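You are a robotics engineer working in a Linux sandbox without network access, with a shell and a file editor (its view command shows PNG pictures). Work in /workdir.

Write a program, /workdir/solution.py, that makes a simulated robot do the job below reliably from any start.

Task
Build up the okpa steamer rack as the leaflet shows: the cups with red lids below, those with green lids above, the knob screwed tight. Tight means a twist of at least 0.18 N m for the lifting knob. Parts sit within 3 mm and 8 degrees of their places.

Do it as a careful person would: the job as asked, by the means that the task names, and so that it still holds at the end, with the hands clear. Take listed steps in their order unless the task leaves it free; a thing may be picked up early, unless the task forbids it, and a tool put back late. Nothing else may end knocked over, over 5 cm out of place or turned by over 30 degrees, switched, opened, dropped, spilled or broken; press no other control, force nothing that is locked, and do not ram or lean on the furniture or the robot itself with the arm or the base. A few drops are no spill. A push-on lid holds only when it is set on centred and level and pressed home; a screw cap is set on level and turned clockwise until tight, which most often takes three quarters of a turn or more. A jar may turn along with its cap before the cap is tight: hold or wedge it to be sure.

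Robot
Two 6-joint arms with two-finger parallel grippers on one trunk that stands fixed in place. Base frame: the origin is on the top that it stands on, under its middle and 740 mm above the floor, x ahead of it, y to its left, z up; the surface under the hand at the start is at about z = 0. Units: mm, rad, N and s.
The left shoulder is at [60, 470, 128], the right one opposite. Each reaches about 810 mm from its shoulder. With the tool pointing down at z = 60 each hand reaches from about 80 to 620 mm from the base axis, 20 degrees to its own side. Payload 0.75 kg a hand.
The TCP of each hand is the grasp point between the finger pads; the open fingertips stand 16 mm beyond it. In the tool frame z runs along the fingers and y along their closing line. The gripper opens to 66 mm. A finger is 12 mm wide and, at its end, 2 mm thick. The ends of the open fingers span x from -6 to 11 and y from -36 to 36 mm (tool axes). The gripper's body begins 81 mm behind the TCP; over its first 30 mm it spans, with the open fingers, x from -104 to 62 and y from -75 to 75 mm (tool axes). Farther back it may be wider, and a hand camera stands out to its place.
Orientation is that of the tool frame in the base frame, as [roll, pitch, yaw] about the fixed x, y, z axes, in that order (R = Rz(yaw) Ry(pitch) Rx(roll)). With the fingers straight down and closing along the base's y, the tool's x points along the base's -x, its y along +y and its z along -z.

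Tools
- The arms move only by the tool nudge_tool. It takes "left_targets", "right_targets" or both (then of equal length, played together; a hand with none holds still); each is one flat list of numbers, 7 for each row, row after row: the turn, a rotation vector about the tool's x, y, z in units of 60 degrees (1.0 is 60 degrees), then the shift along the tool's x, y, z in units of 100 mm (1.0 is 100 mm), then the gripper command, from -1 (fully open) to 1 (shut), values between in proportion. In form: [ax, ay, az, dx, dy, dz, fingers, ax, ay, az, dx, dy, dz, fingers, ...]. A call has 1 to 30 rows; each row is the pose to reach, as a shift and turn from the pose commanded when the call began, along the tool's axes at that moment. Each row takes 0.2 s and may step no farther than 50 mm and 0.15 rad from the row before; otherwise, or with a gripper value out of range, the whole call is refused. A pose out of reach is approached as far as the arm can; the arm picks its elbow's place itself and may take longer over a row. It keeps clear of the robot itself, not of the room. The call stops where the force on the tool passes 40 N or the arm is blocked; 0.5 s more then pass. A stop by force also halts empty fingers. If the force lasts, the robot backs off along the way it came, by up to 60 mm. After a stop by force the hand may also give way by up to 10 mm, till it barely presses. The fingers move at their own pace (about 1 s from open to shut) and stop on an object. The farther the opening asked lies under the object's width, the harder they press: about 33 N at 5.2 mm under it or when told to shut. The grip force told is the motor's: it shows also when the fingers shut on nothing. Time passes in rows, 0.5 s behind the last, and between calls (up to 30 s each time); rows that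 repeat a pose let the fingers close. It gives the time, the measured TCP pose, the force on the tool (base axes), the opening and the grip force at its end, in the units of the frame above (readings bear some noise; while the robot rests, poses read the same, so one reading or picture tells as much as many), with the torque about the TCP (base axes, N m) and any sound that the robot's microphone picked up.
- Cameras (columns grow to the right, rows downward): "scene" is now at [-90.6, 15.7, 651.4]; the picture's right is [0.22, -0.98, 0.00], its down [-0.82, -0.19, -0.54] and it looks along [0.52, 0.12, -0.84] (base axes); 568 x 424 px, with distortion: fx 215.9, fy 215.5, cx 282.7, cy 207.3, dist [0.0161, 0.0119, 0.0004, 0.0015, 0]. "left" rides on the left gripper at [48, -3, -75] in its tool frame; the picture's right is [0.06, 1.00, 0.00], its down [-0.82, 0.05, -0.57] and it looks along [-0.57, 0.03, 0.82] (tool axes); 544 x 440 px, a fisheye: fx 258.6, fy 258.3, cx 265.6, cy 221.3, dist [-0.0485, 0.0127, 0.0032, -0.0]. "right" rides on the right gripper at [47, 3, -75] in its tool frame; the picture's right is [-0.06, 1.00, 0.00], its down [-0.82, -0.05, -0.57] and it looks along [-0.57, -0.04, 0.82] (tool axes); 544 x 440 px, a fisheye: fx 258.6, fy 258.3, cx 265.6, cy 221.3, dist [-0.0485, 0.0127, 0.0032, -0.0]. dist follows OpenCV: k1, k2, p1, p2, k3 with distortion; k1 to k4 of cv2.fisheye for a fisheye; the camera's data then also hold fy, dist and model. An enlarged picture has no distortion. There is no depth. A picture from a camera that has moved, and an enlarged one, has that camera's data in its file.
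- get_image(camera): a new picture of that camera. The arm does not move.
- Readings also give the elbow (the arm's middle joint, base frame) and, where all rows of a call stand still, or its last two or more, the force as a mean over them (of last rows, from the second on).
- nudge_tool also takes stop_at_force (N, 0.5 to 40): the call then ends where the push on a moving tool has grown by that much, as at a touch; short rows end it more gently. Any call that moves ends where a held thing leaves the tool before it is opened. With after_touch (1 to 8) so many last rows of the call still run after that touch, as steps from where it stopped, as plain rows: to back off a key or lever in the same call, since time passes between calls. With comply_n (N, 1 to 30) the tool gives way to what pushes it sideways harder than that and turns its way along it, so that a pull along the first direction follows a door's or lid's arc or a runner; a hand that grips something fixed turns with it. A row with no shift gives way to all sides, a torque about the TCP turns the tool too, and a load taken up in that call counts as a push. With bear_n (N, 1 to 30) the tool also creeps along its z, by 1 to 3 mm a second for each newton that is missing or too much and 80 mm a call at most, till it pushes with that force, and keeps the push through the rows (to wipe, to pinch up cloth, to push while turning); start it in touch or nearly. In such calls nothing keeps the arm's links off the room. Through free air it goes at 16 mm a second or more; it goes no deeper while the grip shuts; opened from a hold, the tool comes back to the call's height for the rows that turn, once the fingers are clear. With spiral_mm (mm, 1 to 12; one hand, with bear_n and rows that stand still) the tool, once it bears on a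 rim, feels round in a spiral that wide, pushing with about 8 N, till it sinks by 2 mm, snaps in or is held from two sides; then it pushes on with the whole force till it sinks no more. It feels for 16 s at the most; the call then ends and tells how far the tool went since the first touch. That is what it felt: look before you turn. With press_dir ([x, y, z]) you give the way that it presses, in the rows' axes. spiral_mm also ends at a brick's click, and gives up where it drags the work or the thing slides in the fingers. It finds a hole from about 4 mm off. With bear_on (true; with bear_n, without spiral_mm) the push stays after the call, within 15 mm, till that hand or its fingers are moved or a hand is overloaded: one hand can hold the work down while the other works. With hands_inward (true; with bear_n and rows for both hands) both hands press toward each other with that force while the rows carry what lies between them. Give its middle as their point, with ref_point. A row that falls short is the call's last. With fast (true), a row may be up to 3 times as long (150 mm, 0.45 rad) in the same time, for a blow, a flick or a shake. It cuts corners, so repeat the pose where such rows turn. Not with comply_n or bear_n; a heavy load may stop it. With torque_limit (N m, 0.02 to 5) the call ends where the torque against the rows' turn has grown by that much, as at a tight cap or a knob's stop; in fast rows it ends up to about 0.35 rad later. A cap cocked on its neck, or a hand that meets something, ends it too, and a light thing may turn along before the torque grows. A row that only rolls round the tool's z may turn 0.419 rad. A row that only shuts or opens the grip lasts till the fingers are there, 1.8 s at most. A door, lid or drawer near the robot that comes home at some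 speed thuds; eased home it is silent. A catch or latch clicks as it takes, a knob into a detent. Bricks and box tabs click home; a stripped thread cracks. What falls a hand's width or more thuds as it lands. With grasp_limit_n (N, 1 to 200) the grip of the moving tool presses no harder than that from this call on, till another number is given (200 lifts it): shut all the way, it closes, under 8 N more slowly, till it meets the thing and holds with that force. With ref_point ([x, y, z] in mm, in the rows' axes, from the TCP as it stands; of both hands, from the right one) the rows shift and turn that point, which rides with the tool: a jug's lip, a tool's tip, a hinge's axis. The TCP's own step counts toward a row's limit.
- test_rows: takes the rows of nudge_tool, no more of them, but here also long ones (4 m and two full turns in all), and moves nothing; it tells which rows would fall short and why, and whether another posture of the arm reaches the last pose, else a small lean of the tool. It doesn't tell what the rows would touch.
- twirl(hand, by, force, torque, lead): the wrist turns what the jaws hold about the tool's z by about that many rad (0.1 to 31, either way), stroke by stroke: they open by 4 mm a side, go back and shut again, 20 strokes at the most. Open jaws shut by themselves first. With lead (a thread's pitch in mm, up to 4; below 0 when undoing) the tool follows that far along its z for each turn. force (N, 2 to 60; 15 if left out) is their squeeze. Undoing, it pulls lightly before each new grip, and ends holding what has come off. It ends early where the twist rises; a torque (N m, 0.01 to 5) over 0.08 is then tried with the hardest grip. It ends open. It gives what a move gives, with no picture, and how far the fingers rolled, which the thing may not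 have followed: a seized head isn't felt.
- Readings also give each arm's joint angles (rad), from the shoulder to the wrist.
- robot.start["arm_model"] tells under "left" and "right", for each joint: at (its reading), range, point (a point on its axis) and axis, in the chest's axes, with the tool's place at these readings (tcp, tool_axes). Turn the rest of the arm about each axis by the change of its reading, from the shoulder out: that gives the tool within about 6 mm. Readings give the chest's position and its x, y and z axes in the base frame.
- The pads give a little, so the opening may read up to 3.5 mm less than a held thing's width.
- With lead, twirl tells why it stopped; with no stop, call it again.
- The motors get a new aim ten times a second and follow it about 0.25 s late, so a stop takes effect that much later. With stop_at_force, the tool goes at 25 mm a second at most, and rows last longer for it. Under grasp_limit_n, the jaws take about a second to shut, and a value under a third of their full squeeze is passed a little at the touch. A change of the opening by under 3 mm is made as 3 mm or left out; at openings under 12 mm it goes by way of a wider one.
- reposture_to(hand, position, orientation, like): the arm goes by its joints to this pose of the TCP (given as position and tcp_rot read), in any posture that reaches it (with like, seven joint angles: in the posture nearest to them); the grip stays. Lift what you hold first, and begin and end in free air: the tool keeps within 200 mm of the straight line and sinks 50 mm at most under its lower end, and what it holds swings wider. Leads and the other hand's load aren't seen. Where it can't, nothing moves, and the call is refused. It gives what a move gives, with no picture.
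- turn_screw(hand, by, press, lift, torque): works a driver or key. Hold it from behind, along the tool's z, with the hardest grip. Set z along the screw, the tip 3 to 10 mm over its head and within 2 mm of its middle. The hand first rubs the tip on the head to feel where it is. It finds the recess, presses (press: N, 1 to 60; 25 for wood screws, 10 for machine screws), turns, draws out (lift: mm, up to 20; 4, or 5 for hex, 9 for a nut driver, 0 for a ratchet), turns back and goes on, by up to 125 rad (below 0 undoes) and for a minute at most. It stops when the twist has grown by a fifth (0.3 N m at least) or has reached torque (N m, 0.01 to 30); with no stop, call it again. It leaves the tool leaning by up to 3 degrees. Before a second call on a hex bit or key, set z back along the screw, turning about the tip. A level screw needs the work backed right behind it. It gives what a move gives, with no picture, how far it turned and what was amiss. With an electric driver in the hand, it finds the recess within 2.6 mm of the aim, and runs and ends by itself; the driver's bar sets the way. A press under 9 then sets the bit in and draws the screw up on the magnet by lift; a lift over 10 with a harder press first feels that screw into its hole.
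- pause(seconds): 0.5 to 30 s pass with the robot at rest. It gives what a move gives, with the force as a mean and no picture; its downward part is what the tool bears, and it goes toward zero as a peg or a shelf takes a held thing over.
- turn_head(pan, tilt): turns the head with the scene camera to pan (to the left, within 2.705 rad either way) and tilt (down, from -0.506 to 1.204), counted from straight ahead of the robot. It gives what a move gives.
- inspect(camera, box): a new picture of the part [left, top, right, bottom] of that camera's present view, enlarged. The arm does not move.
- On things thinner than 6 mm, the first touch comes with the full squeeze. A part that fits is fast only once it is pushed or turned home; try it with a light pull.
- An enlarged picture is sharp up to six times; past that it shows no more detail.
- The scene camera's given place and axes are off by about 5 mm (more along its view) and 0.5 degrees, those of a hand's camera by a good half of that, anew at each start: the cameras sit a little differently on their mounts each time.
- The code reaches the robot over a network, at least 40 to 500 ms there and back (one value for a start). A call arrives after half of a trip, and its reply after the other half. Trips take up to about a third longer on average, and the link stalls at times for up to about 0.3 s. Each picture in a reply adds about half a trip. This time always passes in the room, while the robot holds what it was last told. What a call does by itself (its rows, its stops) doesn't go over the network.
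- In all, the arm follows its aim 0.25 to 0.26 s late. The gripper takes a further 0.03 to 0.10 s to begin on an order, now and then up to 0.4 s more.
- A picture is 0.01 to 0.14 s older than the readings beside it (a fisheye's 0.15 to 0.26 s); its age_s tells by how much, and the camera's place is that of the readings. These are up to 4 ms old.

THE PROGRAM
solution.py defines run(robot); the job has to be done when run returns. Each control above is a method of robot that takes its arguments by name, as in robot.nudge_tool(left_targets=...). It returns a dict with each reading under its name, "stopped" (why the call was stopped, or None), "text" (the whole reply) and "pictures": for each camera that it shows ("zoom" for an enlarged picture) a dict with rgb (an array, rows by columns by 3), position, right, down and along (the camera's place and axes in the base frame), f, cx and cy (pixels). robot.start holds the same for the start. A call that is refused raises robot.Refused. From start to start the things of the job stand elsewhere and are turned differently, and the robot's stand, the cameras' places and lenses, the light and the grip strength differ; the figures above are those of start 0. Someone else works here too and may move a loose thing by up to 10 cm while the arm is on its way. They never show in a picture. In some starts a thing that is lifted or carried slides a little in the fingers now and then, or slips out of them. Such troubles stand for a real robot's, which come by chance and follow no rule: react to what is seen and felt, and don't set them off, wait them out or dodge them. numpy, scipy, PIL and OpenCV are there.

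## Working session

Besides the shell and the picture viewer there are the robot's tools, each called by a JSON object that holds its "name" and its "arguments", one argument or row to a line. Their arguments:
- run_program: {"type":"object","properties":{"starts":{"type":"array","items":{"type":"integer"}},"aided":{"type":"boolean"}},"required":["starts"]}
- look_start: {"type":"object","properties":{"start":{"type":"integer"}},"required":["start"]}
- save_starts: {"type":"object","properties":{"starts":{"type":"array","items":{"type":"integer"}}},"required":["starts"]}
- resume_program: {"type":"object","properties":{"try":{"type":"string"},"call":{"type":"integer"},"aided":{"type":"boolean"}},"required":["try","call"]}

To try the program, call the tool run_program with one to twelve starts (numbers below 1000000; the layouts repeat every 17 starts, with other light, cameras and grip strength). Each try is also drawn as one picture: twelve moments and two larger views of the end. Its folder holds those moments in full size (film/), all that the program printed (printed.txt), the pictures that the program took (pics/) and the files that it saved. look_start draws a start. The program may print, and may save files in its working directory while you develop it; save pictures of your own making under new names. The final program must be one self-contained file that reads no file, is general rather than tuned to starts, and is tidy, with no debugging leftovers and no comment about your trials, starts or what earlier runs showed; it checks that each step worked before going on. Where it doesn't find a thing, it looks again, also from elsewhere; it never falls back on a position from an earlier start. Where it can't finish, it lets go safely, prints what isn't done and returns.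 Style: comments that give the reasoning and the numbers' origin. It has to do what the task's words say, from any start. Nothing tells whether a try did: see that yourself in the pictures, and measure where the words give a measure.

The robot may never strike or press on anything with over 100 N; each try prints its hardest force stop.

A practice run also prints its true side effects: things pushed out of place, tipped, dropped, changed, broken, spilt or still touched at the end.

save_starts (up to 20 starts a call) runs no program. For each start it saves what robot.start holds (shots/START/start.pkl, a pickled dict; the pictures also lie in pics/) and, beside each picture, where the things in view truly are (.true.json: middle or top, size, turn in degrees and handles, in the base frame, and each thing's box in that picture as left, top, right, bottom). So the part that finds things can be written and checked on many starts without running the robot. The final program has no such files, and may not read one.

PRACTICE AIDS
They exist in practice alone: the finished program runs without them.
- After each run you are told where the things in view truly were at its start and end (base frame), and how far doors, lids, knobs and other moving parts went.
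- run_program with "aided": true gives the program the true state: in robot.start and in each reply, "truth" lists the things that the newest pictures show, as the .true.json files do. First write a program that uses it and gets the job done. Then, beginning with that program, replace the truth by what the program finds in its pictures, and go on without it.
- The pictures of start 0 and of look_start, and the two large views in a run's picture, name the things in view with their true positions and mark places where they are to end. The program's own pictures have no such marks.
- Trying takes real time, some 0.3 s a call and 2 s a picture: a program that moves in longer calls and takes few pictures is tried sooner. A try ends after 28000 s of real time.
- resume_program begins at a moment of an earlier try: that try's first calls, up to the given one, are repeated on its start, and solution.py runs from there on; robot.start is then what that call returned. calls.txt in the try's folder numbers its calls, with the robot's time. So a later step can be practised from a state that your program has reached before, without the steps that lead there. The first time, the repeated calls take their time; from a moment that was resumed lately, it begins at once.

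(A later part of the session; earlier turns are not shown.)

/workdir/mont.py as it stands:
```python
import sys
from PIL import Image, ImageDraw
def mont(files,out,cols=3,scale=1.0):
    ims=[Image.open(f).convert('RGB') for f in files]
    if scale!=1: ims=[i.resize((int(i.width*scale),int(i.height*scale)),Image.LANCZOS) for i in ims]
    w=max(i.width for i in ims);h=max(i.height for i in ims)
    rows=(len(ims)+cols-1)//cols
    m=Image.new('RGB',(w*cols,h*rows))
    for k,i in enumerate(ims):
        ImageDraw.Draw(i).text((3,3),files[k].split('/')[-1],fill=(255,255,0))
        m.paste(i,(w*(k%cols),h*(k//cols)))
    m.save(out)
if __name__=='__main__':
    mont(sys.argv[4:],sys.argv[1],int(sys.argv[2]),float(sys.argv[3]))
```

```bash
cd /workdir && cat src/c_vision.py
```

```text
# ------------------------------------------------------------------ vision

# A thing's visible edge points in space and in the picture, and what share of all its edges they are.
Outline = namedtuple('Outline', 'points uv normals colours rough shown')


class View:
    """A picture with its camera's pose, and the pieces of the robot that were in the way."""

    def __init__(self, picture, at, blockers=()):
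        self.rgb, self.pose, self.blockers = picture['rgb'], at, list(blockers)
        self.focal = np.array([picture['f'], picture.get('fy', picture['f'])])
        self.centre = np.array([picture['cx'], picture['cy']])
        self.model, self.dist = picture.get('model'), picture.get('dist')
        smooth = cv2.GaussianBlur(self.rgb.astype(np.float32), (0, 0), .7)
        self.tone = 20 * np.sqrt(smooth + 10)       # evens out the grain between dark and bright
        # Shares of the brightness don't depend on the light. Red minus green reads
        # 0.47 on a red lid, -0.31 on a green one and under 0.1 on all else.
        r, g, b = np.moveaxis(smooth, -1, 0)
        total = r + g + b + 30
        warm = (r - g) / total
        self.colours = {RED: ramp(warm, .15, .35), GREEN: ramp(-warm, .08, .24), DARK: -1.5 * np.log(total)}
        self.fields = {}

    def pixels(self, points):
        p = place(inv(self.pose), points)
        if self.model == 'fisheye':
            off = np.hypot(p[..., 0], p[..., 1]) + 1e-9
            angle = np.arctan2(off, p[..., 2])
            u = p[..., :2] * (angle * np.polyval([*self.dist[::-1], 1], angle ** 2) / off)[..., None]
        else:
            u = p[..., :2] / np.maximum(p[..., 2:], 1)
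            if self.model:
                k1, k2, p1, p2, k3 = self.dist
                x, y, rr = u[..., 0], u[..., 1], (u ** 2).sum(-1)
                u = u * np.polyval([k3, k2, k1, 1], rr)[..., None] + np.stack(
                    [2 * p1 * x * y + p2 * (rr + 2 * x * x), 2 * p2 * x * y + p1 * (rr + 2 * y * y)], -1)
        return u * self.focal + self.centre

    def covers(self, uv):
        inside = ((uv > 3) & (uv < np.array(self.rgb.shape[1::-1]) - 4)).all(-1)
        if self.model == 'fisheye':     # its picture is round
            inside &= norm(uv - self.centre, axis=-1) < .48 * self.rgb.shape[1]
        return inside

    def outline(self, thing, others=None):
        """The thing's visible edges. Without others, only its own body counts as hiding them."""
        eye = self.pose[:3, 3]
        own = inv(thing.pose)
        points, tangents, inward, colours, rough = thing.shape.edges(place(own, eye)[0])
        keep = np.flatnonzero(~thing.shape.hides(points, place(own, eye)[0]))
        uv = self.pixels(place(thing.pose, points))
        # Points that crowd within 3 pixels tell no more than one does.
        keep = keep[np.unique(uv[keep] // 3 @ (1, 1e4), return_index=True)[1]]
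        whole = max(len(keep), 1)
        if others is not None:
            keep = keep[self.covers(uv[keep])]
            for other in (*others, *self.blockers):
                if other is not thing and len(keep):
                    back = inv(other.pose)
                    keep = keep[~other.shape.hides(place(back @ thing.pose, points[keep]), place(back, eye)[0])]
        points, uv = points[keep], uv[keep]
        along, inward = (self.pixels(place(thing.pose, points + .1 * d[keep])) - uv for d in (tangents, inward))
        normals = unit(along)[:, ::-1] * (1, -1)
        normals[(inward * normals).sum(1) > 0] *= -1
        return Outline(place(thing.pose, points), uv, normals, colours[keep], rough[keep], len(keep) / whole)

    def crossings(self, uv, normals, colours, span):
        """Offsets and weights of the four best edges within span pixels along each normal."""
        steps = np.arange(-span - 3, span + 3.1, .5)
        along = normals[:, None, ::-1] * (1, -1)

        def profile(image, aside):
            grid = (uv[:, None] + steps[:, None] * normals[:, None] + aside * along).astype(np.float32)
            return cv2.remap(image, grid, None, cv2.INTER_CUBIC, borderMode=cv2.BORDER_REPLICATE)

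        tone = np.mean([profile(self.tone, aside) for aside in (-1.5, 0, 1.5)], axis=0)
        slope = norm(tone[:, 2:] - tone[:, :-2], axis=2)
        left, mid, right = slope[:, 4:-6], slope[:, 5:-5], slope[:, 6:-4]
        # The grain makes slopes of about 2; stronger edges count more, up to a point.
        weights = ((mid >= left) & (mid > right)) * np.sqrt(ramp(mid, 2.5, 20))
        offsets = steps[6:-6] + .25 * (left - right) / np.minimum(left - 2 * mid + right, -1e-6)
        for colour in set(colours) & set(self.colours):
            share = profile(self.colours[colour], 0)[colours == colour]
            weights[colours == colour] *= ramp(share[:, :-12] - share[:, 12:], .1, .5)
        best = np.argsort(-weights, axis=1)[:, :4]
        return np.take_along_axis(offsets, best, 1), np.take_along_axis(weights, best, 1)

    def match(self, things, others):
        """How much edge there is right under the things' outlines."""
        total = 0.0
        for outline in (self.outline(thing, others) for thing in things):
            if outline.shown:
                offsets, weights = self.crossings(*outline[1:4], 3)
                total += (weights * np.exp(-.5 * (offsets / .7) ** 2)).max(1).sum()
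        return total

    def field(self, colour):
        """The edges' directions as vectors of length up to 1; with doubled angles where their sign is unknown."""
        if colour not in self.fields:
            image = self.colours.get(colour, self.tone)
            gx, gy = (cv2.Sobel(image, cv2.CV_32F, *order) / 8 for order in ((1, 0), (0, 1)))
            if colour in self.colours:
                field = -np.dstack([gx, gy]) / np.sqrt(gx * gx + gy * gy + .06 ** 2)[..., None]
            else:
                xx, xy, yy = (cv2.GaussianBlur((a * b).sum(2), (0, 0), .8) for a, b in ((gx, gx), (gx, gy), (gy, gy)))
                field = np.dstack([xx - yy, 2 * xy]) / (xx + yy + 3 ** 2)[..., None]
            self.fields[colour] = cv2.GaussianBlur(field, (0, 0), .6)
        return self.fields[colour]

    def slide(self, uv, normals, colours, span):
        """Slides an outline over the picture by up to span pixels: the best score (up to 1) and its shift."""
        if len(uv) == 0:
            return 0.0, np.zeros(2)
        uv = np.rint(uv).astype(int)
        corner, size = uv.min(0), np.ptp(uv, axis=0) + 1
        doubled = np.c_[normals[:, 0] ** 2 - normals[:, 1] ** 2, 2 * normals.prod(1)]
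        colours = np.maximum(colours, WHITE)        # the edges without a sign share one field
        scores = 0
        for colour in set(colours):
            these = colours == colour
            stencil = np.zeros((size[1], size[0], 2), np.float32)
            np.add.at(stencil, tuple((uv - corner)[these].T[::-1]), (doubled if colour == WHITE else normals)[these])
            patch = cv2.warpAffine(self.field(colour), np.c_[np.eye(2), span - corner], (size + 2 * span).tolist(),
                                   flags=cv2.INTER_NEAREST)
            scores = scores + cv2.matchTemplate(patch, stencil, cv2.TM_CCORR)
        v, u = np.unravel_index(scores.argmax(), scores.shape)
        return scores[v, u] / len(uv), np.array([u, v]) - span


class Freedom:
    """Lets some things and views move together in a fit, by about spread: shift and turn in the axes of pivot."""

    def __init__(self, members, pivot, spread):
        self.members, self.pivot, self.spread = members, pivot, np.array(spread, float)


def alone(thing, shift, turn, rise=None, spin=None):
    """The freedom of a single thing in world axes; rise and spin are for z where they differ."""
    rise, spin = shift if rise is None else rise, turn if spin is None else spin
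    return Freedom([thing], pose(thing.middle), [shift, shift, rise, turn, turn, spin])


def fit(views, things, freedoms, others=(), span=8):
    """Moves what is free until the things' outlines lie on the edges in the views.

    Each outline point is drawn to the edges near it, at first to all within span
    pixels and at last only to those within one. Returns the covariance of the
    freedoms and leaves each thing's support and shown share with it.
    """
    spread = np.concatenate([f.spread for f in freedoms])
    used = np.zeros(len(spread))            # in units of spread, so the prior is the identity
    knowledge = np.eye(len(spread))
    for reach in [span] + [s for s in (12, 8, 5, 3) if s < span] + [3]:
        slopes, offsets, weights, slack, owners = [], [], [], [], []
        for thing in things:
            thing.support = thing.shown = 0.0
            for view in views:
                points, uv, normals, colours, rough, shown = view.outline(thing, (*things, *others))
                if len(points) == 0:
                    continue
                thing.shown = max(thing.shown, shown)
                pull = np.stack([((view.pixels(points + .01 * axis) - uv) * normals).sum(1) / .01
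                                 for axis in (X, Y, Z)], 1)
                slopes.append(np.hstack([
                    ((thing in f.members) - (view in f.members)) * part @ f.pivot[:3, :3]
                    for f in freedoms for part in (pull, np.cross(points - f.pivot[:3, 3], pull))]) * spread)
                offset, weight = view.crossings(uv, normals, colours, reach)
                offsets.append(offset)
                weights.append(weight)
                slack.append((rough * norm(pull, axis=1))[:, None])
                owners += [thing] * len(points)
        if not owners:
            break
        slopes, offsets, weights, slack = map(np.vstack, (slopes, offsets, weights, slack))
        step = np.zeros(len(spread))
        for blur in np.geomspace(reach / 2, max(reach / 6, .7), 10):
            blur = np.hypot(blur, slack)
            near = weights * np.exp(-.5 * ((offsets - (slopes @ step)[:, None]) / blur) ** 2)
            near /= (near.sum(1, keepdims=True) + .15) * (2 * blur) ** 2     # 0.15: the edge may be missing
            knowledge = slopes.T @ (slopes * near.sum(1)[:, None]) + np.eye(len(spread))
            step = np.linalg.solve(knowledge, slopes.T @ (near * offsets).sum(1) - used)
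        used += step
        for f, change in zip(freedoms, (step * spread).reshape(-1, 6)):
            change = f.pivot @ pose(change[:3], change[3:]) @ inv(f.pivot)
            for member in f.members:
                member.pose = change @ member.pose
        matched = ((abs(offsets - (slopes @ step)[:, None]) < 1 + 1.5 * slack) * ramp(weights, 0, .5)).max(1)
        for thing in set(owners):
            thing.support = matched[[owner is thing for owner in owners]].mean()
    return inv(knowledge) * np.outer(spread, spread)


def refit(views, thing, freedoms, others, guesses=()):
    """Seeks a poorly fitting thing at the guessed poses, and farther round. Tells whether it was moved.

    freedoms(spread) gives the ways in which it may move. With more room an outline
    may settle on other edges, so the farther place has to fit clearly better.
    """
    first = best = dict(vars(thing))
    score = thing.support
    wide, = freedoms(4)
    steps = np.diag(wide.spread * (1.5, 1.5, 1.5, 2, 2, 2))[wide.spread > (3, 3, 3, 5 * DEG, 5 * DEG, 5 * DEG)]
    around = [wide.pivot @ pose(step[:3], step[3:]) @ inv(wide.pivot) @ thing.pose for step in (*steps, *-steps)]
    for handicap, start, spread in [(.06, thing.pose, 4)] + [(.12, start, 2) for start in (*guesses, *around)]:
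        if score < 1 - handicap:
            thing.pose = start
            fit(views, [thing], freedoms(spread), others, 16)
            if thing.support - handicap > score and thing.shown > .7 * first['shown']:
                best, score = dict(vars(thing)), thing.support - handicap
    vars(thing).update(best)
    return best is not first


def locate(view, things):
    """Finds a hand camera's pose from known things, though it be 10 degrees off. Returns its covariance, or None."""
    start, tries = view.pose, []
    for roll in np.array([-4, 0, 4]) * DEG:
        view.pose = start @ about(Z, roll)
        outlines = [view.outline(thing, things)[1:4] for thing in things]
        uv, normals, colours = map(np.concatenate, zip(*outlines))
        middle = norm(uv - view.centre, axis=1) < 220       # here a turn of the camera only shifts the picture
        score, shift = view.slide(uv[middle], normals[middle], colours[middle], 45)
        tries.append((score, view.pose @ pose(turn=np.r_[shift[1], -shift[0], 0] / view.focal[0])))
    view.pose = max(tries, key=lambda pair: pair[0])[1]
    for span in (20, 5):
        covariance = fit([view], things, [Freedom([view], pose(view.pose[:3, 3]), [12] * 3 + [3 * DEG] * 3)], span=span)
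    shown = sum(thing.shown for thing in things)
    return covariance if shown > 1.5 and sum(thing.support * thing.shown for thing in things) > .7 * shown else None


TABLE = np.array([[-60, -640], [640, 760]])     # the part of the table that is searched: all that the arms reach
GRAIN = 1.25                                    # mm of table per pixel of a plan view


def plan_view(views):
    """Joins views taken from one point into one that looks straight down; level circles stay circles in it."""
    eye = views[0].pose[:3, 3]
    rows, columns = ((TABLE[1] - TABLE[0]) / GRAIN).astype(int)
    v, u = np.mgrid[:rows, :columns]
    ground = np.dstack([TABLE[1, 0] - GRAIN * v, TABLE[1, 1] - GRAIN * u, 0 * u])
    total, weight = np.zeros((rows, columns, 3)), np.full((rows, columns, 1), 1e-9)
    for view in views:
        uv = view.pixels(ground)
        margin = np.minimum(uv, np.array(view.rgb.shape[1::-1]) - uv).min(2)
        share = (view.covers(uv) * ramp(margin, 0, 30))[..., None]       # feathered, so seams make no edges
        total += share * cv2.remap(view.rgb, uv.astype(np.float32), None, cv2.INTER_CUBIC)
        weight += share
    at = pose(eye)
    at[:3, :3] = np.array([-Y, -X, -Z]).T
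    cy, cx = (TABLE[1] - eye[:2]) / GRAIN
    return View({'rgb': total / weight, 'f': eye[2] / GRAIN, 'cx': cx, 'cy': cy}, at, views[0].blockers)


def resting(shape, lean, direction):
    """A part's pose on the table, its middle over the origin and its axis leaning toward direction."""
    m = about(Z, direction) @ about(Y, lean) @ pose(-shape.height / 2 * Z)
    return lifted(m, -place(m, shape.skin)[:, 2].min())


def ways_to_lie(kind):
    """Pairs of lean and direction. A tapered cup lies at 75 degrees; a tier repeats every quarter turn."""
    if kind == 'stand':
        return [(0, 0)]
    if kind == 'tier':
        return [(0, a) for a in np.arange(0, 90, 7.5) * DEG]
    if 'cup' in kind:
        return [(0, 0), (np.pi, 0)] + [(75 * DEG, a) for a in np.arange(0, 360, 15) * DEG]
    return [(0, 0)] + [(np.pi / 2, a) for a in np.arange(0, 180, 15) * DEG]


def perches(cup):
    """Poses of a cup that lies askew in a hole, against its right pose there: at each lean, as deep as it can sink."""
    rim = ring(HOLES[0][2], CUP_SHOULDER)[0]
    middles = np.stack(np.meshgrid(np.arange(-20, 21, 2), 0, CUP_SHOULDER + np.arange(38, -5, -1)), -1)[0]
    poses = []
    for lean in np.arange(15, 180, 15) * DEG:
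        tries = pose(middles, lean * Y) @ pose(-cup.height / 2 * Z)
        depths = (cup.distance(place(inv(tries), rim)).min(-1) > 0).cumprod(1).sum(1)
        poses += list(about(Z, np.arange(0, 360, 15) * DEG) @ tries[depths.argmax(), depths.max() - 1])
    return np.array(poses)


def align(view, thing, span, others=None):
    """Shifts a thing over the table, by up to span mm, to where its outline fits best. Returns the score."""
    _, uv, normals, colours, _, shown = view.outline(thing, others)
    per_mm = (view.pixels(thing.middle + np.array([X, Y])) - view.pixels(thing.middle[None])).T
    score, shift = view.slide(uv, normals, colours, int(min(span * norm(per_mm, 2), 150)))
    thing.pose = pose((*np.linalg.lstsq(per_mm, shift, rcond=.05)[0], 0)) @ thing.pose
    return score * ramp(shown, 0, .6)


def on_floors(view, thing, others):
    """Poses for a part that rests on the table or on a board, shifted by up to 20 mm to fit the view."""
    others, poses = [other for other in others if other is not thing], []
    for floor in (0, BOARD):
        probe = Thing(thing.shape, lifted(thing.pose, floor - thing.skin[:, 2].min()))
        align(view, probe, 20, others)
        poses.append(probe.pose)
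        if thing.kind == 'knob':        # seen on a slant from afar, it looks much the same standing and lying
            standing, *lying = ways_to_lie('knob')
            ways = lying if abs(thing.pose[2, 2]) > .7 else [standing]
            poses.append(guess(view, 'knob', floor, thing.middle, 20, ways, others)[1].pose)
    return poses


def bore_score(views, end, others):
    """How well the knob's bore shows in its face at the pose end, or NaN if no view is good enough to tell."""
    scores = []
    for view in views:
        _, uv, normals, colours, _, shown = view.outline(Thing(BORE, end), others)
        # Seen at under 30 degrees, the face mirrors the room and its rim crowds the bore.
        if shown > .9 and unit((view.pose - end)[:3, 3]) @ end[:3, 2] > .5:
            scores.append(view.slide(uv, normals, colours, 5)[0])
    return max(scores, default=np.nan)


def turn_over(views, thing, others):
    """The knob's outline is alike both ways up, so its pose is reversed if its ends belie it."""
    if thing.kind == 'knob':
        top, bottom = thing.pose @ pose(thing.shape.height * Z), thing.pose @ about(X, np.pi)
        # The bore scores over 0.9, the plain top under 0.35.
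        if bore_score(views, top, others) > .7 or bore_score(views, bottom, others) < .4:
            thing.pose = top @ about(X, np.pi)


def guess(view, kind, floor, spot, span, ways, others=None):
    """Tries a part lying in some ways at the height floor, within span mm of spot: the best score and its part."""
    found = []
    for lean, direction in ways:
        thing = Thing(SHAPES[kind], pose((*spot[:2], floor)) @ resting(SHAPES[kind], lean, direction), kind)
        found.append((align(view, thing, span, others) - .04 * (lean > 0), thing))      # in doubt it stands
    return max(found, key=lambda pair: pair[0])


def peaks(plan, depth, least, apart, height=0):
    """The deepest spots in a map of depths over a plan view, so far apart, as places at that height."""
    eye, spots = plan.pose[:3, 3], []
    while depth.max() > least:
        v, u = np.unravel_index(depth.argmax(), depth.shape)
        spots.append(eye[:2] - ((u, v) - plan.centre)[::-1] * (eye[2] - height) / plan.focal[0])
        cv2.circle(depth, (int(u), int(v)), int(apart / GRAIN), 0, -1)
    return spots


def depth_in(mask):
    return GRAIN * cv2.distanceTransform(mask.astype(np.uint8), cv2.DIST_L2, 3)


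def spots_for(plan, kind, floor):
    """Where to look for a part, how far round each place, and lying in which ways."""
    span = 110 if SHAPES[kind].radius > 50 else 50
    everywhere = itertools.product(*(np.arange(low + span, high, 2 * span) for low, high in TABLE.T))
    if 'cup' not in kind:
        return [(spot, span, ways_to_lie(kind)) for spot in everywhere]
    lids = plan.colours[RED if 'red' in kind else GREEN] > .5       # they give a cup away, unless it is upturned
    lids = peaks(plan, depth_in(lids), 3, 35, floor + 35)           # a lid seen edge on is still 11 mm wide
    return [(spot, 40, ways_to_lie(kind)) for spot in lids] + [(spot, span, [(np.pi, 0)]) for spot in everywhere]
```

```bash
cd /workdir && P=runs/045_start182/pics; python3 mont.py /tmp/m3.png 4 0.85 $P/602_left.png $P/604_zoom.png $P/608_left.png $P/609_zoom.png $P/612_left.png $P/613_zoom.png $P/616_left.png $P/617_zoom.png $P/635_left.png $P/636_zoom.png $P/692_left.png $P/693_zoom.png; cat dev/rec.py dev/dbg.py dev/x8.py dev/x17.py dev/replay.py
```

```text
# ---- development only: recorder, checkpoints, overlays
import pickle, time, os, io
LOG=[]
SAY=[]
def say(*a):
    SAY.append('[%d] '%len(LOG)+' '.join(map(str,a)))
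    if 'End' in globals(): print(SAY[-1])
def finish():
    pickle.dump(LOG,open('log.pkl','wb')); open('say.txt','w').write('\n'.join(SAY)+'\n')
class Recorder:
    def __init__(s,robot): s.r=robot; s.start=robot.start; s.Refused=robot.Refused; s.truth=robot.start.get('truth'); pickle.dump(dict(robot.start,pictures={k:{a:b for a,b in p.items() if a!='rgb'} for k,p in robot.start['pictures'].items()}),open('start.pkl','wb'))
    def __getattr__(s,name):
        f=getattr(s.r,name)
        def call(**kw):
            r=f(**kw); small=dict(r); small['pictures']={k:{a:b for a,b in p.items() if a!='rgb'} for k,p in r.get('pictures',{}).items()}
            LOG.append((name,kw,small))
            if r.get('truth'): s.truth=r['truth']
            if r.get('sound'): say('SOUND',r['sound'])
            if r.get('stopped') and 'torque grew' not in r['stopped']: say('STOP',name,r['stopped'])
            return r
        return call
_blocks=FINGER+[b for _,b in BODY]
class _P(pickle.Pickler):
    def persistent_id(s,o):
        if isinstance(o,Recorder): return 'robot'
        if isinstance(o,Shape):
            for k,v in SHAPES.items():
                if v is o: return k
        if isinstance(o,type) and o.__name__ in('Job','Room','Arm','Thing','View','Block'): return 'class '+o.__name__
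class _U(pickle.Unpickler):
    def persistent_load(s,i): return s.robot if i=='robot' else globals().get('_'+i[6:],globals()[i[6:]]) if i.startswith('class ') else SHAPES[i]
def checkpoint(job,tag=''):
    with open('cp_%03d%s.pkl'%(len(LOG),tag),'wb') as f: _P(f).dump(job)
def restore(path,robot):
    u=_U(open(path,'rb')); u.robot=robot; return u.load()
_fit=fit; LAST={}
def fit(views,things,freedoms,others=(),span=8):
    LAST.update(views=views,things=things,others=others); return _fit(views,things,freedoms,others,span)
_look=Room.look
def look(self,arm,part=None,*a,**k):
    r0=self.rack[0].pose; p0=part.pose if part else None; g0=arm.grip
    d=_look(self,arm,part,*a,**k)
    ims=[overlay(v,self.rack*k.get('rack',0)+([part] if part else []),LAST['others'],1) for v in LAST['views']]
    H=max(i.shape[0] for i in ims); savepic('look_%03d.jpg'%len(LOG),np.hstack([np.pad(i,((0,H-i.shape[0]),(0,0),(0,0))) for i in ims]))
    if VERBOSE:
        g=gap(arm.tool(),inv(d)@arm.tool()); o='look %s drift %s %s'%(arm.name[0],g[:3].round(1),(g[3:]/DEG).round(1))
        if k.get('rack'): g=gap(r0,self.rack[0].pose); o+=' | stand %.2f by %s %s'%(sum(t.support*t.shown for t in self.rack)/sum(t.shown for t in self.rack),g[:3].round(1),(g[3:]/DEG).round(1))
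        if k.get('rack') and len(self.rack)>1: o+=' hd %.1f askew %.1f'%(np.degrees(wrap(heading(self.rack[0].pose),np.pi/2)),np.degrees(wrap(heading(inv(self.rack[0].pose)@self.top_plate().pose),np.pi/2)))+' true '+' '.join('%d'%((x['yaw']+45)%90-45) for x in self.robot.truth or [] if 'stand' in x['name'] or 'tier' in x['name'] and x['centre'][2] in(60,130))
        if part and part is arm.load: g=gap(np.eye(4),inv(arm.grip)@g0); o+=' | load %.2f by %s %s'%(arm.load.support,g[:3].round(1),(g[3:]/DEG).round(1))
        elif part: g=gap(p0,part.pose); o+=' | %s %.2f by %s %s'%(part.kind,part.support,g[:3].round(1),(g[3:]/DEG).round(1))
        elif self.rack[-1].kind=='knob': o+=' | knob %.2f %s'%(self.rack[-1].support,P(inv(self.rack[0].pose)@self.rack[-1].pose))
        say(o)
    return d
Room.look=look
_follow=Arm.follow
def follow(self,path,*a,**k):
    _follow(self,path,*a,**k)
    if VERBOSE>1:
        g=gap(self.tool(path[-1]),self.tool()); say('move',self.name[0],len(path),'z %.1f'%self.tool()[2,3],'miss',g[:3].round(1),(g[3:]/DEG).round(1),'F',self.reply[self.name+'_ft_force'],'w',self.width,self.reply[self.name+'_grip_force'])
Arm.follow=follow
VERBOSE=1
def sounds():
    for i,(n,k,r) in enumerate(LOG):
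        if r.get('sound') or r.get('sounds'): print('sound',i+1,r.get('sound') or r.get('sounds'))
_dip=Arm.dip
def dip(self,d):
    r=_dip(self,d)
    if VERBOSE and self.load: say('dip %.0f -> %.1f'%(d,r),P(inv(JOB[0].room.rack[0].pose)@self.load.pose),self.reply[self.name+'_ft_force'])
    return r
Arm.dip=dip
JOB=[]
_accept=Room.accept
def accept(self,thing):
    if thing.kind==self.next_kind():
        off=min((inv(g)@thing.pose for g in self.places()),key=lambda m:norm(m[:3,3]))
        if norm(off[:3,3])<60: say('ACCEPT?',thing.kind,'%.2f'%thing.support,P(off))
    return _accept(self,thing)
Room.accept=accept
_trim=Arm.trim
def trim(self,goal,within):
    n=len(LOG); f=lambda:(lambda g:'%s %s'%(g[:2].round(1),(g[3:]/DEG).round(1)))(gap(self.tool(self.dipped(self.q,(self.tool()-goal)[2,3])),goal))
    a=f(); r=_trim(self,goal,within)
    if VERBOSE and len(LOG)>n: say('trim',len(LOG)-n,a,'->',f())
    return r
Arm.trim=trim
_roll=Arm.roll
def roll(self,angle,*a,**k):
    q=self.q; r=_roll(self,angle,*a,**k)
    if k: say('roll %.1f went %.2f'%(angle,self.q[5]-q[5]),k,r,P(self.tool()),self.width,self.reply[self.name+'_ft_force'],[(x['centre'],x['yaw']) for x in self.reply.get('truth') or [] if 'knob' in x['name'] or 'stand' in x['name']])
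    return r
Arm.roll=roll
def overlay(view,things,others=(),sc=2,crop=True):
    im=cv2.resize(np.clip(view.rgb,0,255).astype(np.uint8),None,fx=sc,fy=sc,interpolation=cv2.INTER_CUBIC)
    im=(255*(im/255.)**.8).astype(np.uint8)
    for t in things:
        P,uv,n,c,ro,sh=view.outline(t,(*things,*others))
        if not len(uv): continue
        o,w=view.crossings(uv,n,c,3); ok=((abs(o)<1.3)&(w>.2)).any(1)
        for u,k in zip(uv,ok):
            cv2.circle(im,tuple(int(a) for a in ((u+.5)*sc-.5)*16),18,(0,255,255) if k else (255,0,255),-1,cv2.LINE_AA,4)
    return im
def savepic(name,im): cv2.imwrite(name,im[...,::-1],[cv2.IMWRITE_JPEG_QUALITY,90] if name.endswith('jpg') else [])
def P(m): return '[%s | tilt %.2f,%.2f hd %.1f]'%(np.round(m[:3,3],1),np.degrees(m[0,2]),np.degrees(m[1,2]),np.degrees(heading(m)))
np.set_printoptions(precision=2,suppress=True,linewidth=200)
# full run with logging
_add=Job.add_part
def add_part(self):
    checkpoint(self); _add(self)
Job.add_part=add_part
_tighten=Job.tighten
def tighten(self):
    checkpoint(self); _tighten(self)
Job.tighten=tighten
_take=Job.take
def take(self,mv):
    say('TAKE',mv.thing.kind,mv.arm.name,'cost %.1f'%mv.cost,'at',P(mv.start),'lean %.0f'%np.degrees(np.arctan2(np.cross(mv.grip[:3,2],mv.grip[:3,1])[2],-mv.grip[2,2])),'t %.0f'%mv.arm.reply['time_s'],'real %.0f cpu %.0f'%(time.time()-T0,time.process_time()))
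    _take(self,mv); say('width',mv.arm.width)
Job.take=take
_over=Job.look_over
def look_over(self):
    checkpoint(self,'o'); _over(self); r=self.room
    say('SEEN missing',r.missing(),'sightings',[len(a.sightings) for a in r.arms],' '.join('%s(%d,%d,%d%s)'%(t.kind[0],*t.middle,'' if tilt(t.pose)<.1 else ' t%d'%np.degrees(tilt(t.pose))) for t in r.things if t not in r.rack[1:]))
    savepic('plan_%03d.jpg'%len(LOG),overlay(r.plan,r.things,(),1))
Job.look_over=look_over
_print=print
def print(*a):
    SAY.append('[%d] PRINT '%len(LOG)+' '.join(map(str,a))); _print('[%d]'%len(LOG),*a)
T0=time.time()
_run=run; _Job=Job
def truth(rec,*keys): return [(x['name'][:9],x['centre'],x['yaw'],x['tilt']) for x in rec.truth or [] if any(k in x['name'] for k in keys)]
def twirl_log(rec):
    for i,(n,k,r) in enumerate(LOG):
        if n=='twirl': print(i+1,k,[l for l in r['text'].split('\n') if not l.startswith(('left_','right_','chest','head'))],r['stopped'],[(x['name'][:9],x['centre'],x['yaw']) for x in r.get('truth') or [] if 'knob' in x['name'] or 'stand' in x['name']])
def run(robot):
    global Job
    rec=Recorder(robot)
    job=restore(RESUME,rec) if 'RESUME' in globals() else _Job(rec); JOB.append(job)
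    try:
        Job=lambda robot: job
        _cls=_Job
        _run(rec)
    finally:
        twirl_log(rec); print('real %.0f cpu %.0f'%(time.time()-T0,time.process_time())); finish()
RESUME='/workdir/runs/042_start165/cp_604o.pkl'
"""offline replay of a run: from replay import *; job,rec=replay('runs/008_start46', cp=None)"""
import sys,glob,json,os,pickle
sys.path.insert(0,'/workdir/dev')
exec(open('/workdir/dev/core.py').read()); exec(open('/workdir/dev/dbg.py').read()); exec(open('/workdir/dev/rec.py').read())
class End(Exception): pass
class Fake:
    class Refused(Exception): pass
    def __init__(s,run,at=0):
        s.run=run; s.log=pickle.load(open(run+'/log.pkl','rb')); s.i=at
        s.files=sorted(glob.glob(run+'/pics/*.png'),key=lambda f:(int(os.path.basename(f).split('_')[0]),f)); s.byc={}
        k=len(s.files)-sum(len(r['pictures']) for n,kw,r in s.log)
        for i,(n,kw,r) in enumerate(s.log):
            for c in r['pictures']: s.byc[i,c]=s.files[k]; k+=1
        s.start=s.first()
    def rgb(s,f): return cv2.imread(f)[...,::-1].copy()
    def first(s):
        st=pickle.load(open(s.run+'/start.pkl','rb'))
        for c,p in st['pictures'].items():
            f=glob.glob(s.run+'/pics/000_%s.png'%c)
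            if f: p['rgb']=s.rgb(f[0])
        return st
    def __getattr__(s,name):
        def call(**kw):
            if s.i>=len(s.log) or s.log[s.i][0]!=name: raise End('log has %s at %d, asked %s'%(s.log[s.i][0] if s.i<len(s.log) else None,s.i,name))
            r=dict(s.log[s.i][2]); r['pictures']={c:dict(p,rgb=s.rgb(s.byc[s.i,c])) for c,p in r['pictures'].items()}; s.i+=1
            return r
        return call
def replay(run,cp=None):
    run=os.path.abspath(run); os.makedirs('/tmp/rp',exist_ok=True); os.chdir('/tmp/rp')
    fake=Fake(run,cp or 0); rec=Recorder(fake); LOG[:]=fake.log[:fake.i]
    return (restore(glob.glob(run+'/cp_%03d*.pkl'%cp)[0],rec) if cp else Job(rec)),fake
```

View /tmp/m3.png

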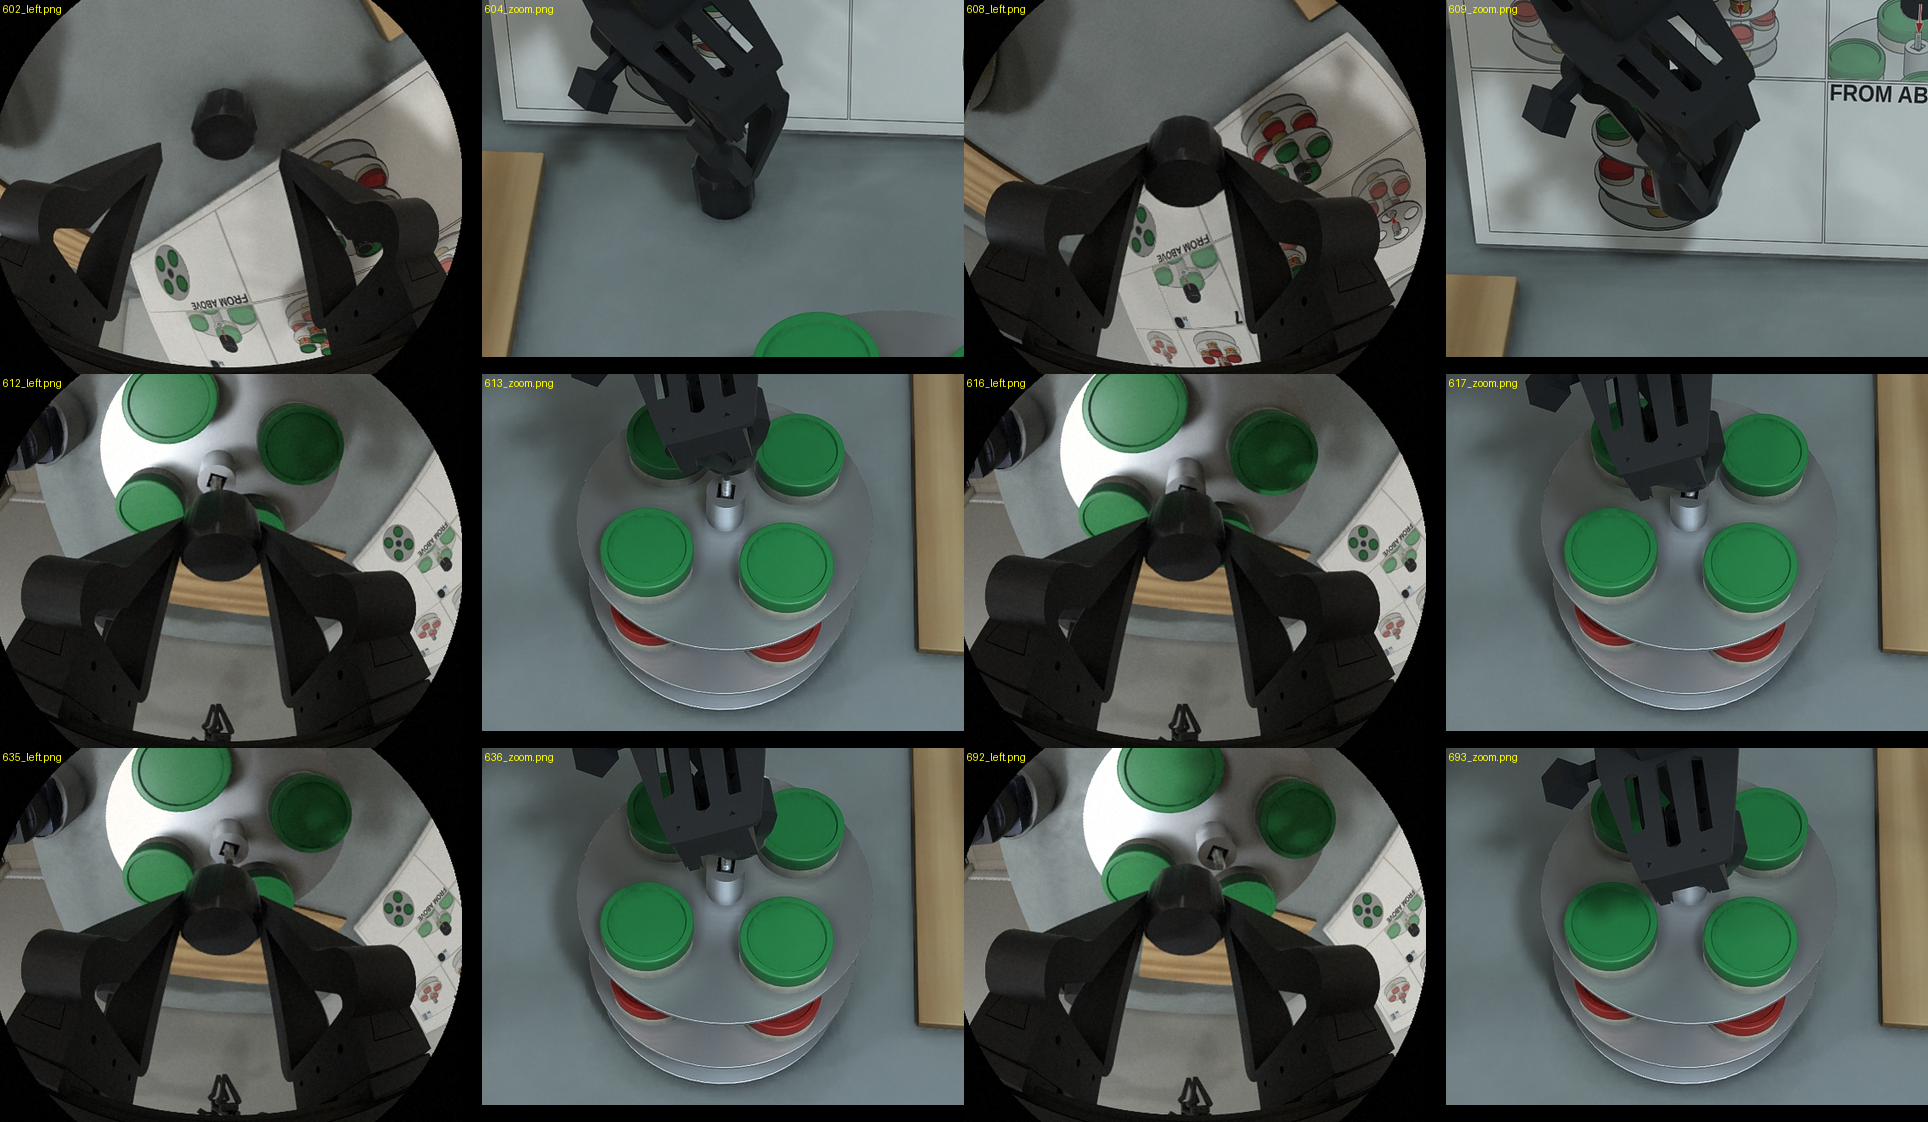

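```bash
cd /workdir && python3 dev/build.py dev/dbg.py dev/rec.py dev/x8.py && cat src/d_arm.py
```

```text
# -------------------------------------------------------------------- arms

# The chain of robot.start['arm_model']: each joint's place in the link before it, and its axis.
LINKS = [((0, 0, 0), Z), ((0, 0, 0), Y), ((59.5, 0, 300), Y), ((0, 0, 200), Z), ((0, 0, 100), Y), ((0, 0, 199.7), Z)]
JOINT_RANGE = np.array([[-3.054, -1.815, .035, -3.054, -1.833, -3.054], [3.054, 1.222, 3.107, 3.054, 2.199, 3.054]])
UPPER_ARM, FOREARM, HAND = np.hypot(59.5, 300), 300.0, 199.7
ELBOW_SET = np.arctan2(59.5, 300)
OPEN = 66.0
LIFT = 85.0                 # lifted by this, a part clears the cups that stand on the boards
DOWN = about(Y, np.pi)      # the tool with its fingers straight down

# How far each joint's command has to lead it, as fitted to the readings: against the arm's weight
# and the friction that this adds (both per mm of the hand's lever), and against plain friction.
SAG = np.array([0, .28, .13, .6, .6, 0]) * DEG / 100
DRAG = np.array([0, .17, .07, 0, 0, 0]) * DEG / 100
FRICTION = np.array([.15, .24, .25, .15, .17, .2]) * DEG

# The robot's pieces, as (link, block), measured in pictures. The last link's frame is the tool's.
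BODY = [(1, Block((110, -25, 25, -35, 35), (310, -25, 25, -35, 35), spacing=50)),
        (2, Block((-40, -35, 35, -50, 50), (300, -25, 25, -35, 35), spacing=40)),
        (5, Block((-230, -30, 30, -40, 40), (-96, -28, 28, -30, 30), spacing=20)),     # wrist
        (5, Block((-96, -33, 30, -76, 76), (-72, -24, 18, -76, 76))),                  # the fingers' rail
        (5, Block((-93, 20, 63, -10, 10), (-72, 42, 63, -10, 10))),                    # hand camera
        (5, Block((-130, -110, -25, -21, 21), (-88, -110, -62, -21, 21)))]             # block on the other side
FINGER = [Block((16, -6, 6, 0, 2), (-38, -26, 26, 0, 19), spacing=6),
          Block((-38, -28, 28, 0, 24), (-72, -20, 20, 0, 26))]
SHOULDER = [Block((-20, -18, 18, -52, 52), (50, -15, 15, -50, 50)),     # it can hit nothing, but it hides things
            Block((50, -15, 15, -25, 25), (110, -15, 15, -25, 25))]

# What may be off about an arm, and by about how much (see the task's notes on readings and cameras):
# the joints' zeros, the place and lean of its foot, the place and turn of its camera on the hand.
DOUBT = np.r_[[3 * DEG] * 6, 8, 8, 4, .5 * DEG, .5 * DEG, 1e-6, [2.5] * 3, [.3 * DEG] * 3]


def chain(foot, q):
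    """The frames of the six links for joint angles q (..., 6)."""
    frames = [foot]
    for i, (at, axis) in enumerate(LINKS):
        frames.append(frames[-1] @ pose(at, np.multiply.outer(q[..., i], axis)))
    return frames[1:]


def solve(foot, tool):
    """Joint angles for tool poses, elbow up and wrist bent forward; NaN where they are out of reach."""
    tool = inv(foot) @ tool
    x, y, z = np.moveaxis(tool[..., :3, 3] - HAND * tool[..., :3, 2], -1, 0)
    bend = (x * x + y * y + z * z - UPPER_ARM ** 2 - FOREARM ** 2) / (2 * UPPER_ARM * FOREARM)
    bend = np.arccos(np.where(abs(bend) < 1, bend, np.nan))
    waist = np.arctan2(y, x)
    lean = np.arctan2(np.hypot(x, y), z) - np.arctan2(FOREARM * np.sin(bend), UPPER_ARM + FOREARM * np.cos(bend))
    r = about(Y, -np.nan_to_num(lean + bend)) @ about(Z, -waist) @ tool
    return np.stack([waist, lean - ELBOW_SET, bend + ELBOW_SET, np.arctan2(r[..., 1, 2], r[..., 0, 2]),
                     np.arccos(np.clip(r[..., 2, 2], -1, 1)), np.arctan2(r[..., 2, 1], -r[..., 2, 0])], -1)


def camera_pose(picture):
    m = pose(picture['position'])
    m[:3, :3] = Rotation.from_matrix(np.array([picture['right'], picture['down'], picture['along']]).T).as_matrix()
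    return m


class Arm:
    """One arm, worked in joint angles, with its friction and its calibration allowed for."""

    def __init__(self, robot, name):
        self.robot, self.name = robot, name
        self.side = 1 if name == 'left' else -1
        self.mirror = np.array([-self.side, 1, 1, -self.side, 1, -self.side])
        self.foot = pose((60, 470 * self.side, 128))
        self.load, self.grip = None, None       # the part in the fingers, and the tool's pose in its frame
        self.note(robot.start)
        self.mount = inv(self.nominal(self.q)) @ camera_pose(robot.start['pictures'][name])
        self.mount[:3, 3] = 47.5, -3 * self.side, -75
        self.errors, self.sightings = np.zeros(len(DOUBT)), []
        self.command = None         # the commanded joint angles, while they are known
        self.opening = OPEN
        self.hover = None           # the pose from which the tool last went down among things

    def note(self, reply):
        self.reply = reply
        self.q = np.delete(reply[self.name + '_joint angles'], 2) * self.mirror     # the third reading is a dummy
        self.width = reply[self.name + '_grip_width']
        if self.load:
            self.load.pose = self.tool() @ inv(self.grip)

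    def nominal(self, q):
        return chain(self.foot, q)[-1]

    def frames(self, q, errors=None):
        """Where the links truly are at the readings q."""
        errors = self.errors if errors is None else errors
        return chain(self.foot @ pose(errors[6:9], errors[9:12]), q + errors[:6])

    def tool(self, q=None):
        return self.frames(self.q if q is None else q)[-1]

    def joints(self, tool):
        """The readings at which the tool truly has these poses."""
        return solve(self.foot @ pose(self.errors[6:9], self.errors[9:12]), tool) - self.errors[:6]

    def eye(self, q, errors=None):
        errors = self.errors if errors is None else errors
        return self.frames(q, errors)[-1] @ pose(errors[12:15], errors[15:18]) @ self.mount

    def pieces(self, q, width):
        frames = self.frames(q)
        sides = [frames[-1] @ about(Z, turn) @ pose(width / 2 * Y) for turn in (0, np.pi)]
        fingers = [Thing(block, side) for side in sides for block in FINGER]
        return fingers + [Thing(block, frames[i]) for i, block in BODY]

    def footing(self):
        """The arm's foot, where the calibration has it."""
        return [Thing(piece.shape, pose((*self.foot[:2, 3] + self.errors[6:8], 0))) for piece in FOOT]

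    def blockers(self):
        return self.pieces(self.q, self.width) + [Thing(block, self.frames(self.q)[1]) for block in SHOULDER]

    def learn(self, seen, covariance):
        """Adds a camera pose, found from known things at the present readings, and solves the calibration anew."""
        unmodelled = np.diag([.8] * 3 + [.12 * DEG] * 3) ** 2
        self.sightings.append((self.q, seen, inv(np.linalg.cholesky(covariance + unmodelled))))

        def misfit(scaled):
            return np.concatenate([scaled] + [weigh @ gap(self.eye(q, scaled * DOUBT), camera)
                                              for q, camera, weigh in self.sightings])

        self.errors = least_squares(misfit, self.errors / DOUBT, loss='soft_l1', f_scale=2.5).x * DOUBT

    def leads(self, q):
        """By how much the commands must lead the joints at q, to move them down (first row) or up in angle."""
        frames = chain(self.foot, q)
        hand = place(frames[-1], -120 * Z)[0]
        lever = np.array([np.cross(m[:3, :3] @ axis, hand - m[:3, 3])[2] for m, (_, axis) in zip(frames, LINKS)])
        if self.load and self.load.kind == 'tier':      # it adds a quarter to the weight
            lever *= 1.25
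        return SAG * lever + np.outer((-1, 1), FRICTION + DRAG * abs(lever))

    def resume(self):
        """Rows count from the commanded pose, which can't be read; this sets it to a known one close by."""
        self.command = self.q + self.leads(self.q).mean(0)
        tool = self.nominal(self.command)
        self.note(self.robot.reposture_to(
            hand=self.name, position=tool[:3, 3].tolist(),
            orientation=Rotation.from_matrix(tool[:3, :3]).as_euler('xyz').tolist(),
            like=np.insert(self.command * self.mirror, 2, 0).tolist()))

    def targets(self, poses):
        """The rows through these poses, of which the first is the commanded one."""
        steps = [gap(np.eye(4), inv(poses[0]) @ m) for m in poses[1:]]
        rows = [[*step[3:] / (60 * DEG), *step[:3] / 100, 1 - 2 * self.opening / OPEN] for step in steps]
        return {self.name + '_targets': np.ravel(rows).tolist()}

    def play(self, poses, **options):
        self.note(self.robot.nudge_tool(**self.targets(poses), **options))

    def may_reach(self, tool):
        """Whether the robot, which keeps clear of its foot by its own measure, lets the tool come down to this pose."""
        inward = (self.foot - tool)[:3, 3] * (1, 1, 0)
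        if norm(inward) > 250:
            return True
        if self.command is None:
            self.resume()
        tool = pose(5 * unit(inward)) @ tool        # to spare, for the corrections on the way
        down = self.joints(np.array([backed(tool, height) for height in (LIFT, LIFT / 2, -3)]))
        path = np.vstack([np.linspace(self.command, down[0], 12), down[1:]])
        return 'fall short' not in self.robot.test_rows(**self.targets(self.nominal(path)))['text']

    def send(self, commands, **options):
        """Plays commanded joint angles as rows, with rows put in between where the steps are too long."""
        poses = [self.nominal(self.command)]
        for before, after in zip([self.command, *commands], commands):
            step = gap(poses[-1], self.nominal(after))
            count = int(max(norm(step[:3]) / 46, norm(step[3:]) / .14)) + 1
            poses += list(self.nominal(np.linspace(before, after, count + 1)[1:]))
        for first in range(0, len(poses) - 1, 22):      # 22 rows stay under half a turn
            self.play(poses[first:first + 23], **options)
            if self.reply['stopped'] or 'out of reach' in self.reply['text']:
                self.command = None
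                # The robot also calls a pose out of reach where the commands merely lead the joints by 3 degrees.
                if self.reply['stopped'] or abs(self.q + self.leads(self.q).mean(0) - commands[-1]).max() > 2 * DEG:
                    raise Trouble(f"the {self.name} arm stopped short: {self.reply['stopped'] or 'out of reach'}")
                return
        self.command = commands[-1]

    def follow(self, path, rest=2, **options):
        """Takes the readings through path and rests for so many rows. A command leads its joint the way it is to go."""
        if self.command is None:
            self.resume()
        commands, last = [self.command], self.q
        for q in path:
            going = abs(q - last) > .06 * DEG       # a reading's steps are 0.088 degrees
            down, up = self.leads(q)
            commands.append(np.where(going, q + np.where(q > last, up, down), commands[-1]))
            last = np.where(going, q, last)
        self.send(commands[1:] + commands[-1:] * rest, **options)

    def dipped(self, q, depth):
        """The readings q with the shoulder alone turned, so that the tool sinks by depth."""
        return q + np.eye(6)[1] * depth / norm((self.tool(q) - self.foot)[:2, 3])

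    def dip(self, depth):
        """Lowers the tool by the shoulder alone; returns how far it sank.

        A joint sticks and slips by some 0.3 degrees, so a straight way strays by 2 mm.
        But the stud is about level with the shoulder, whose errors there only change the depth.
        """
        height = self.tool()[2, 3]
        self.follow(np.linspace(self.q, self.dipped(self.q, depth), 4)[1:])
        return height - self.tool()[2, 3]

    def trim(self, goal, within):
        """Sets the tool so that a dip would take it to within so many mm of goal. Tells whether it was so already.

        The wrist does the most, at the cost of a slight tilt: its short lever makes its slips small.
        """
        ease = np.array([.1, 0, .08, 1, 1, 1]) * DEG
        weigh = 1 / np.array([.3, .3, 3, .7 * DEG, .7 * DEG, DEG])
        owed = np.zeros(6)
        for tries in range(5):
            q = self.dipped(self.q, (self.tool() - goal)[2, 3])
            miss = gap(self.tool(q), goal)
            if norm(miss[:2]) < within and norm(miss[3:]) < (1 + within) * DEG:
                return tries == 0
            slopes = weigh[:, None] * np.array([gap(self.tool(q), self.tool(q + step)) for step in np.diag(ease)]).T
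            step = ease * np.linalg.solve(slopes.T @ slopes + np.eye(6), slopes.T @ (weigh * miss))
            aim = self.q + step + np.where(step * owed > 0, owed, 0)        # a joint that stuck is asked for more
            self.follow([aim])
            owed = aim - self.q
        return False

    def line(self, goal, stride=25):
        """The readings along a straight way from the present pose to goal."""
        start = self.tool()
        step = gap(start, goal)
        count = int(max(norm(step[:3]), norm(step[3:]) * 300) / stride) + 1
        path = self.joints(np.array([moved(start, step * (i + 1) / count) for i in range(count)]))
        if not ((path > JOINT_RANGE[0]) & (path < JOINT_RANGE[1])).all():
            raise Trouble(f'the {self.name} arm does not reach')
        return path

    def arc(self, q, bulge=0, stride=40):
        """The readings along a way straight in the joints, with bulge added at its middle; it eases in and out."""
        share = np.linspace(0, 1, 41)[:, None]
        curve = self.q + (1 - np.cos(np.pi * share)) / 2 * (q - self.q) + np.sin(np.pi * share) * bulge
        stops = self.nominal(curve)
        steps = np.array([gap(a, b) for a, b in zip(stops, stops[1:])])
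        along = np.cumsum([0, *np.maximum(norm(steps[:, :3], axis=1), 300 * norm(steps[:, 3:], axis=1))])
        count = int(along[-1] / stride) + 1
        rows = np.cumsum([.5] + [1] * (count - 1) + [.5]) / count * along[-1]
        return np.stack([np.interp(rows, along, joint) for joint in curve.T], 1)

    def posture(self, inward, radius, height, lean, roll):
        """The readings for a place by the foot: its bearing from ahead, and the fingers' outward lean, in degrees."""
        plane = pose(self.foot[:3, 3] * (1, 1, 0)) @ about(Z, -self.side * inward * DEG)
        turn = about(Y, -lean * DEG) @ DOWN @ about(Z, self.side * roll * DEG)
        return self.joints(plane @ pose((radius, 0, height)) @ turn)

    def rise(self):
        """Goes straight up again, to where the hand is clear of things."""
        off = np.zeros(3) if self.hover is None else (self.tool() - self.hover)[:3, 3]
        if off[2] < -5:
            self.follow(self.line(backed(pose(off) @ self.hover, -off[2]), 15))

    def roll(self, angle, stride=.4, **options):
        """Turns the last joint alone, by stride in each row. Tells whether a torque_limit stopped it."""
        if self.command is None:
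            self.resume()
        self.play(about(Z, np.linspace(0, angle, int(abs(angle) / stride) + 2)), **options)
        stopped = self.reply['stopped']
        self.command = None if stopped else self.command + np.eye(6)[5] * angle
        if stopped and 'torque' not in stopped:
            raise Trouble(f'the {self.name} wrist stopped short: {stopped}')
        return bool(stopped)

    def jaws(self, opening, force=200):
        self.opening = opening
        self.follow([self.q], rest=0, grasp_limit_n=force)
```

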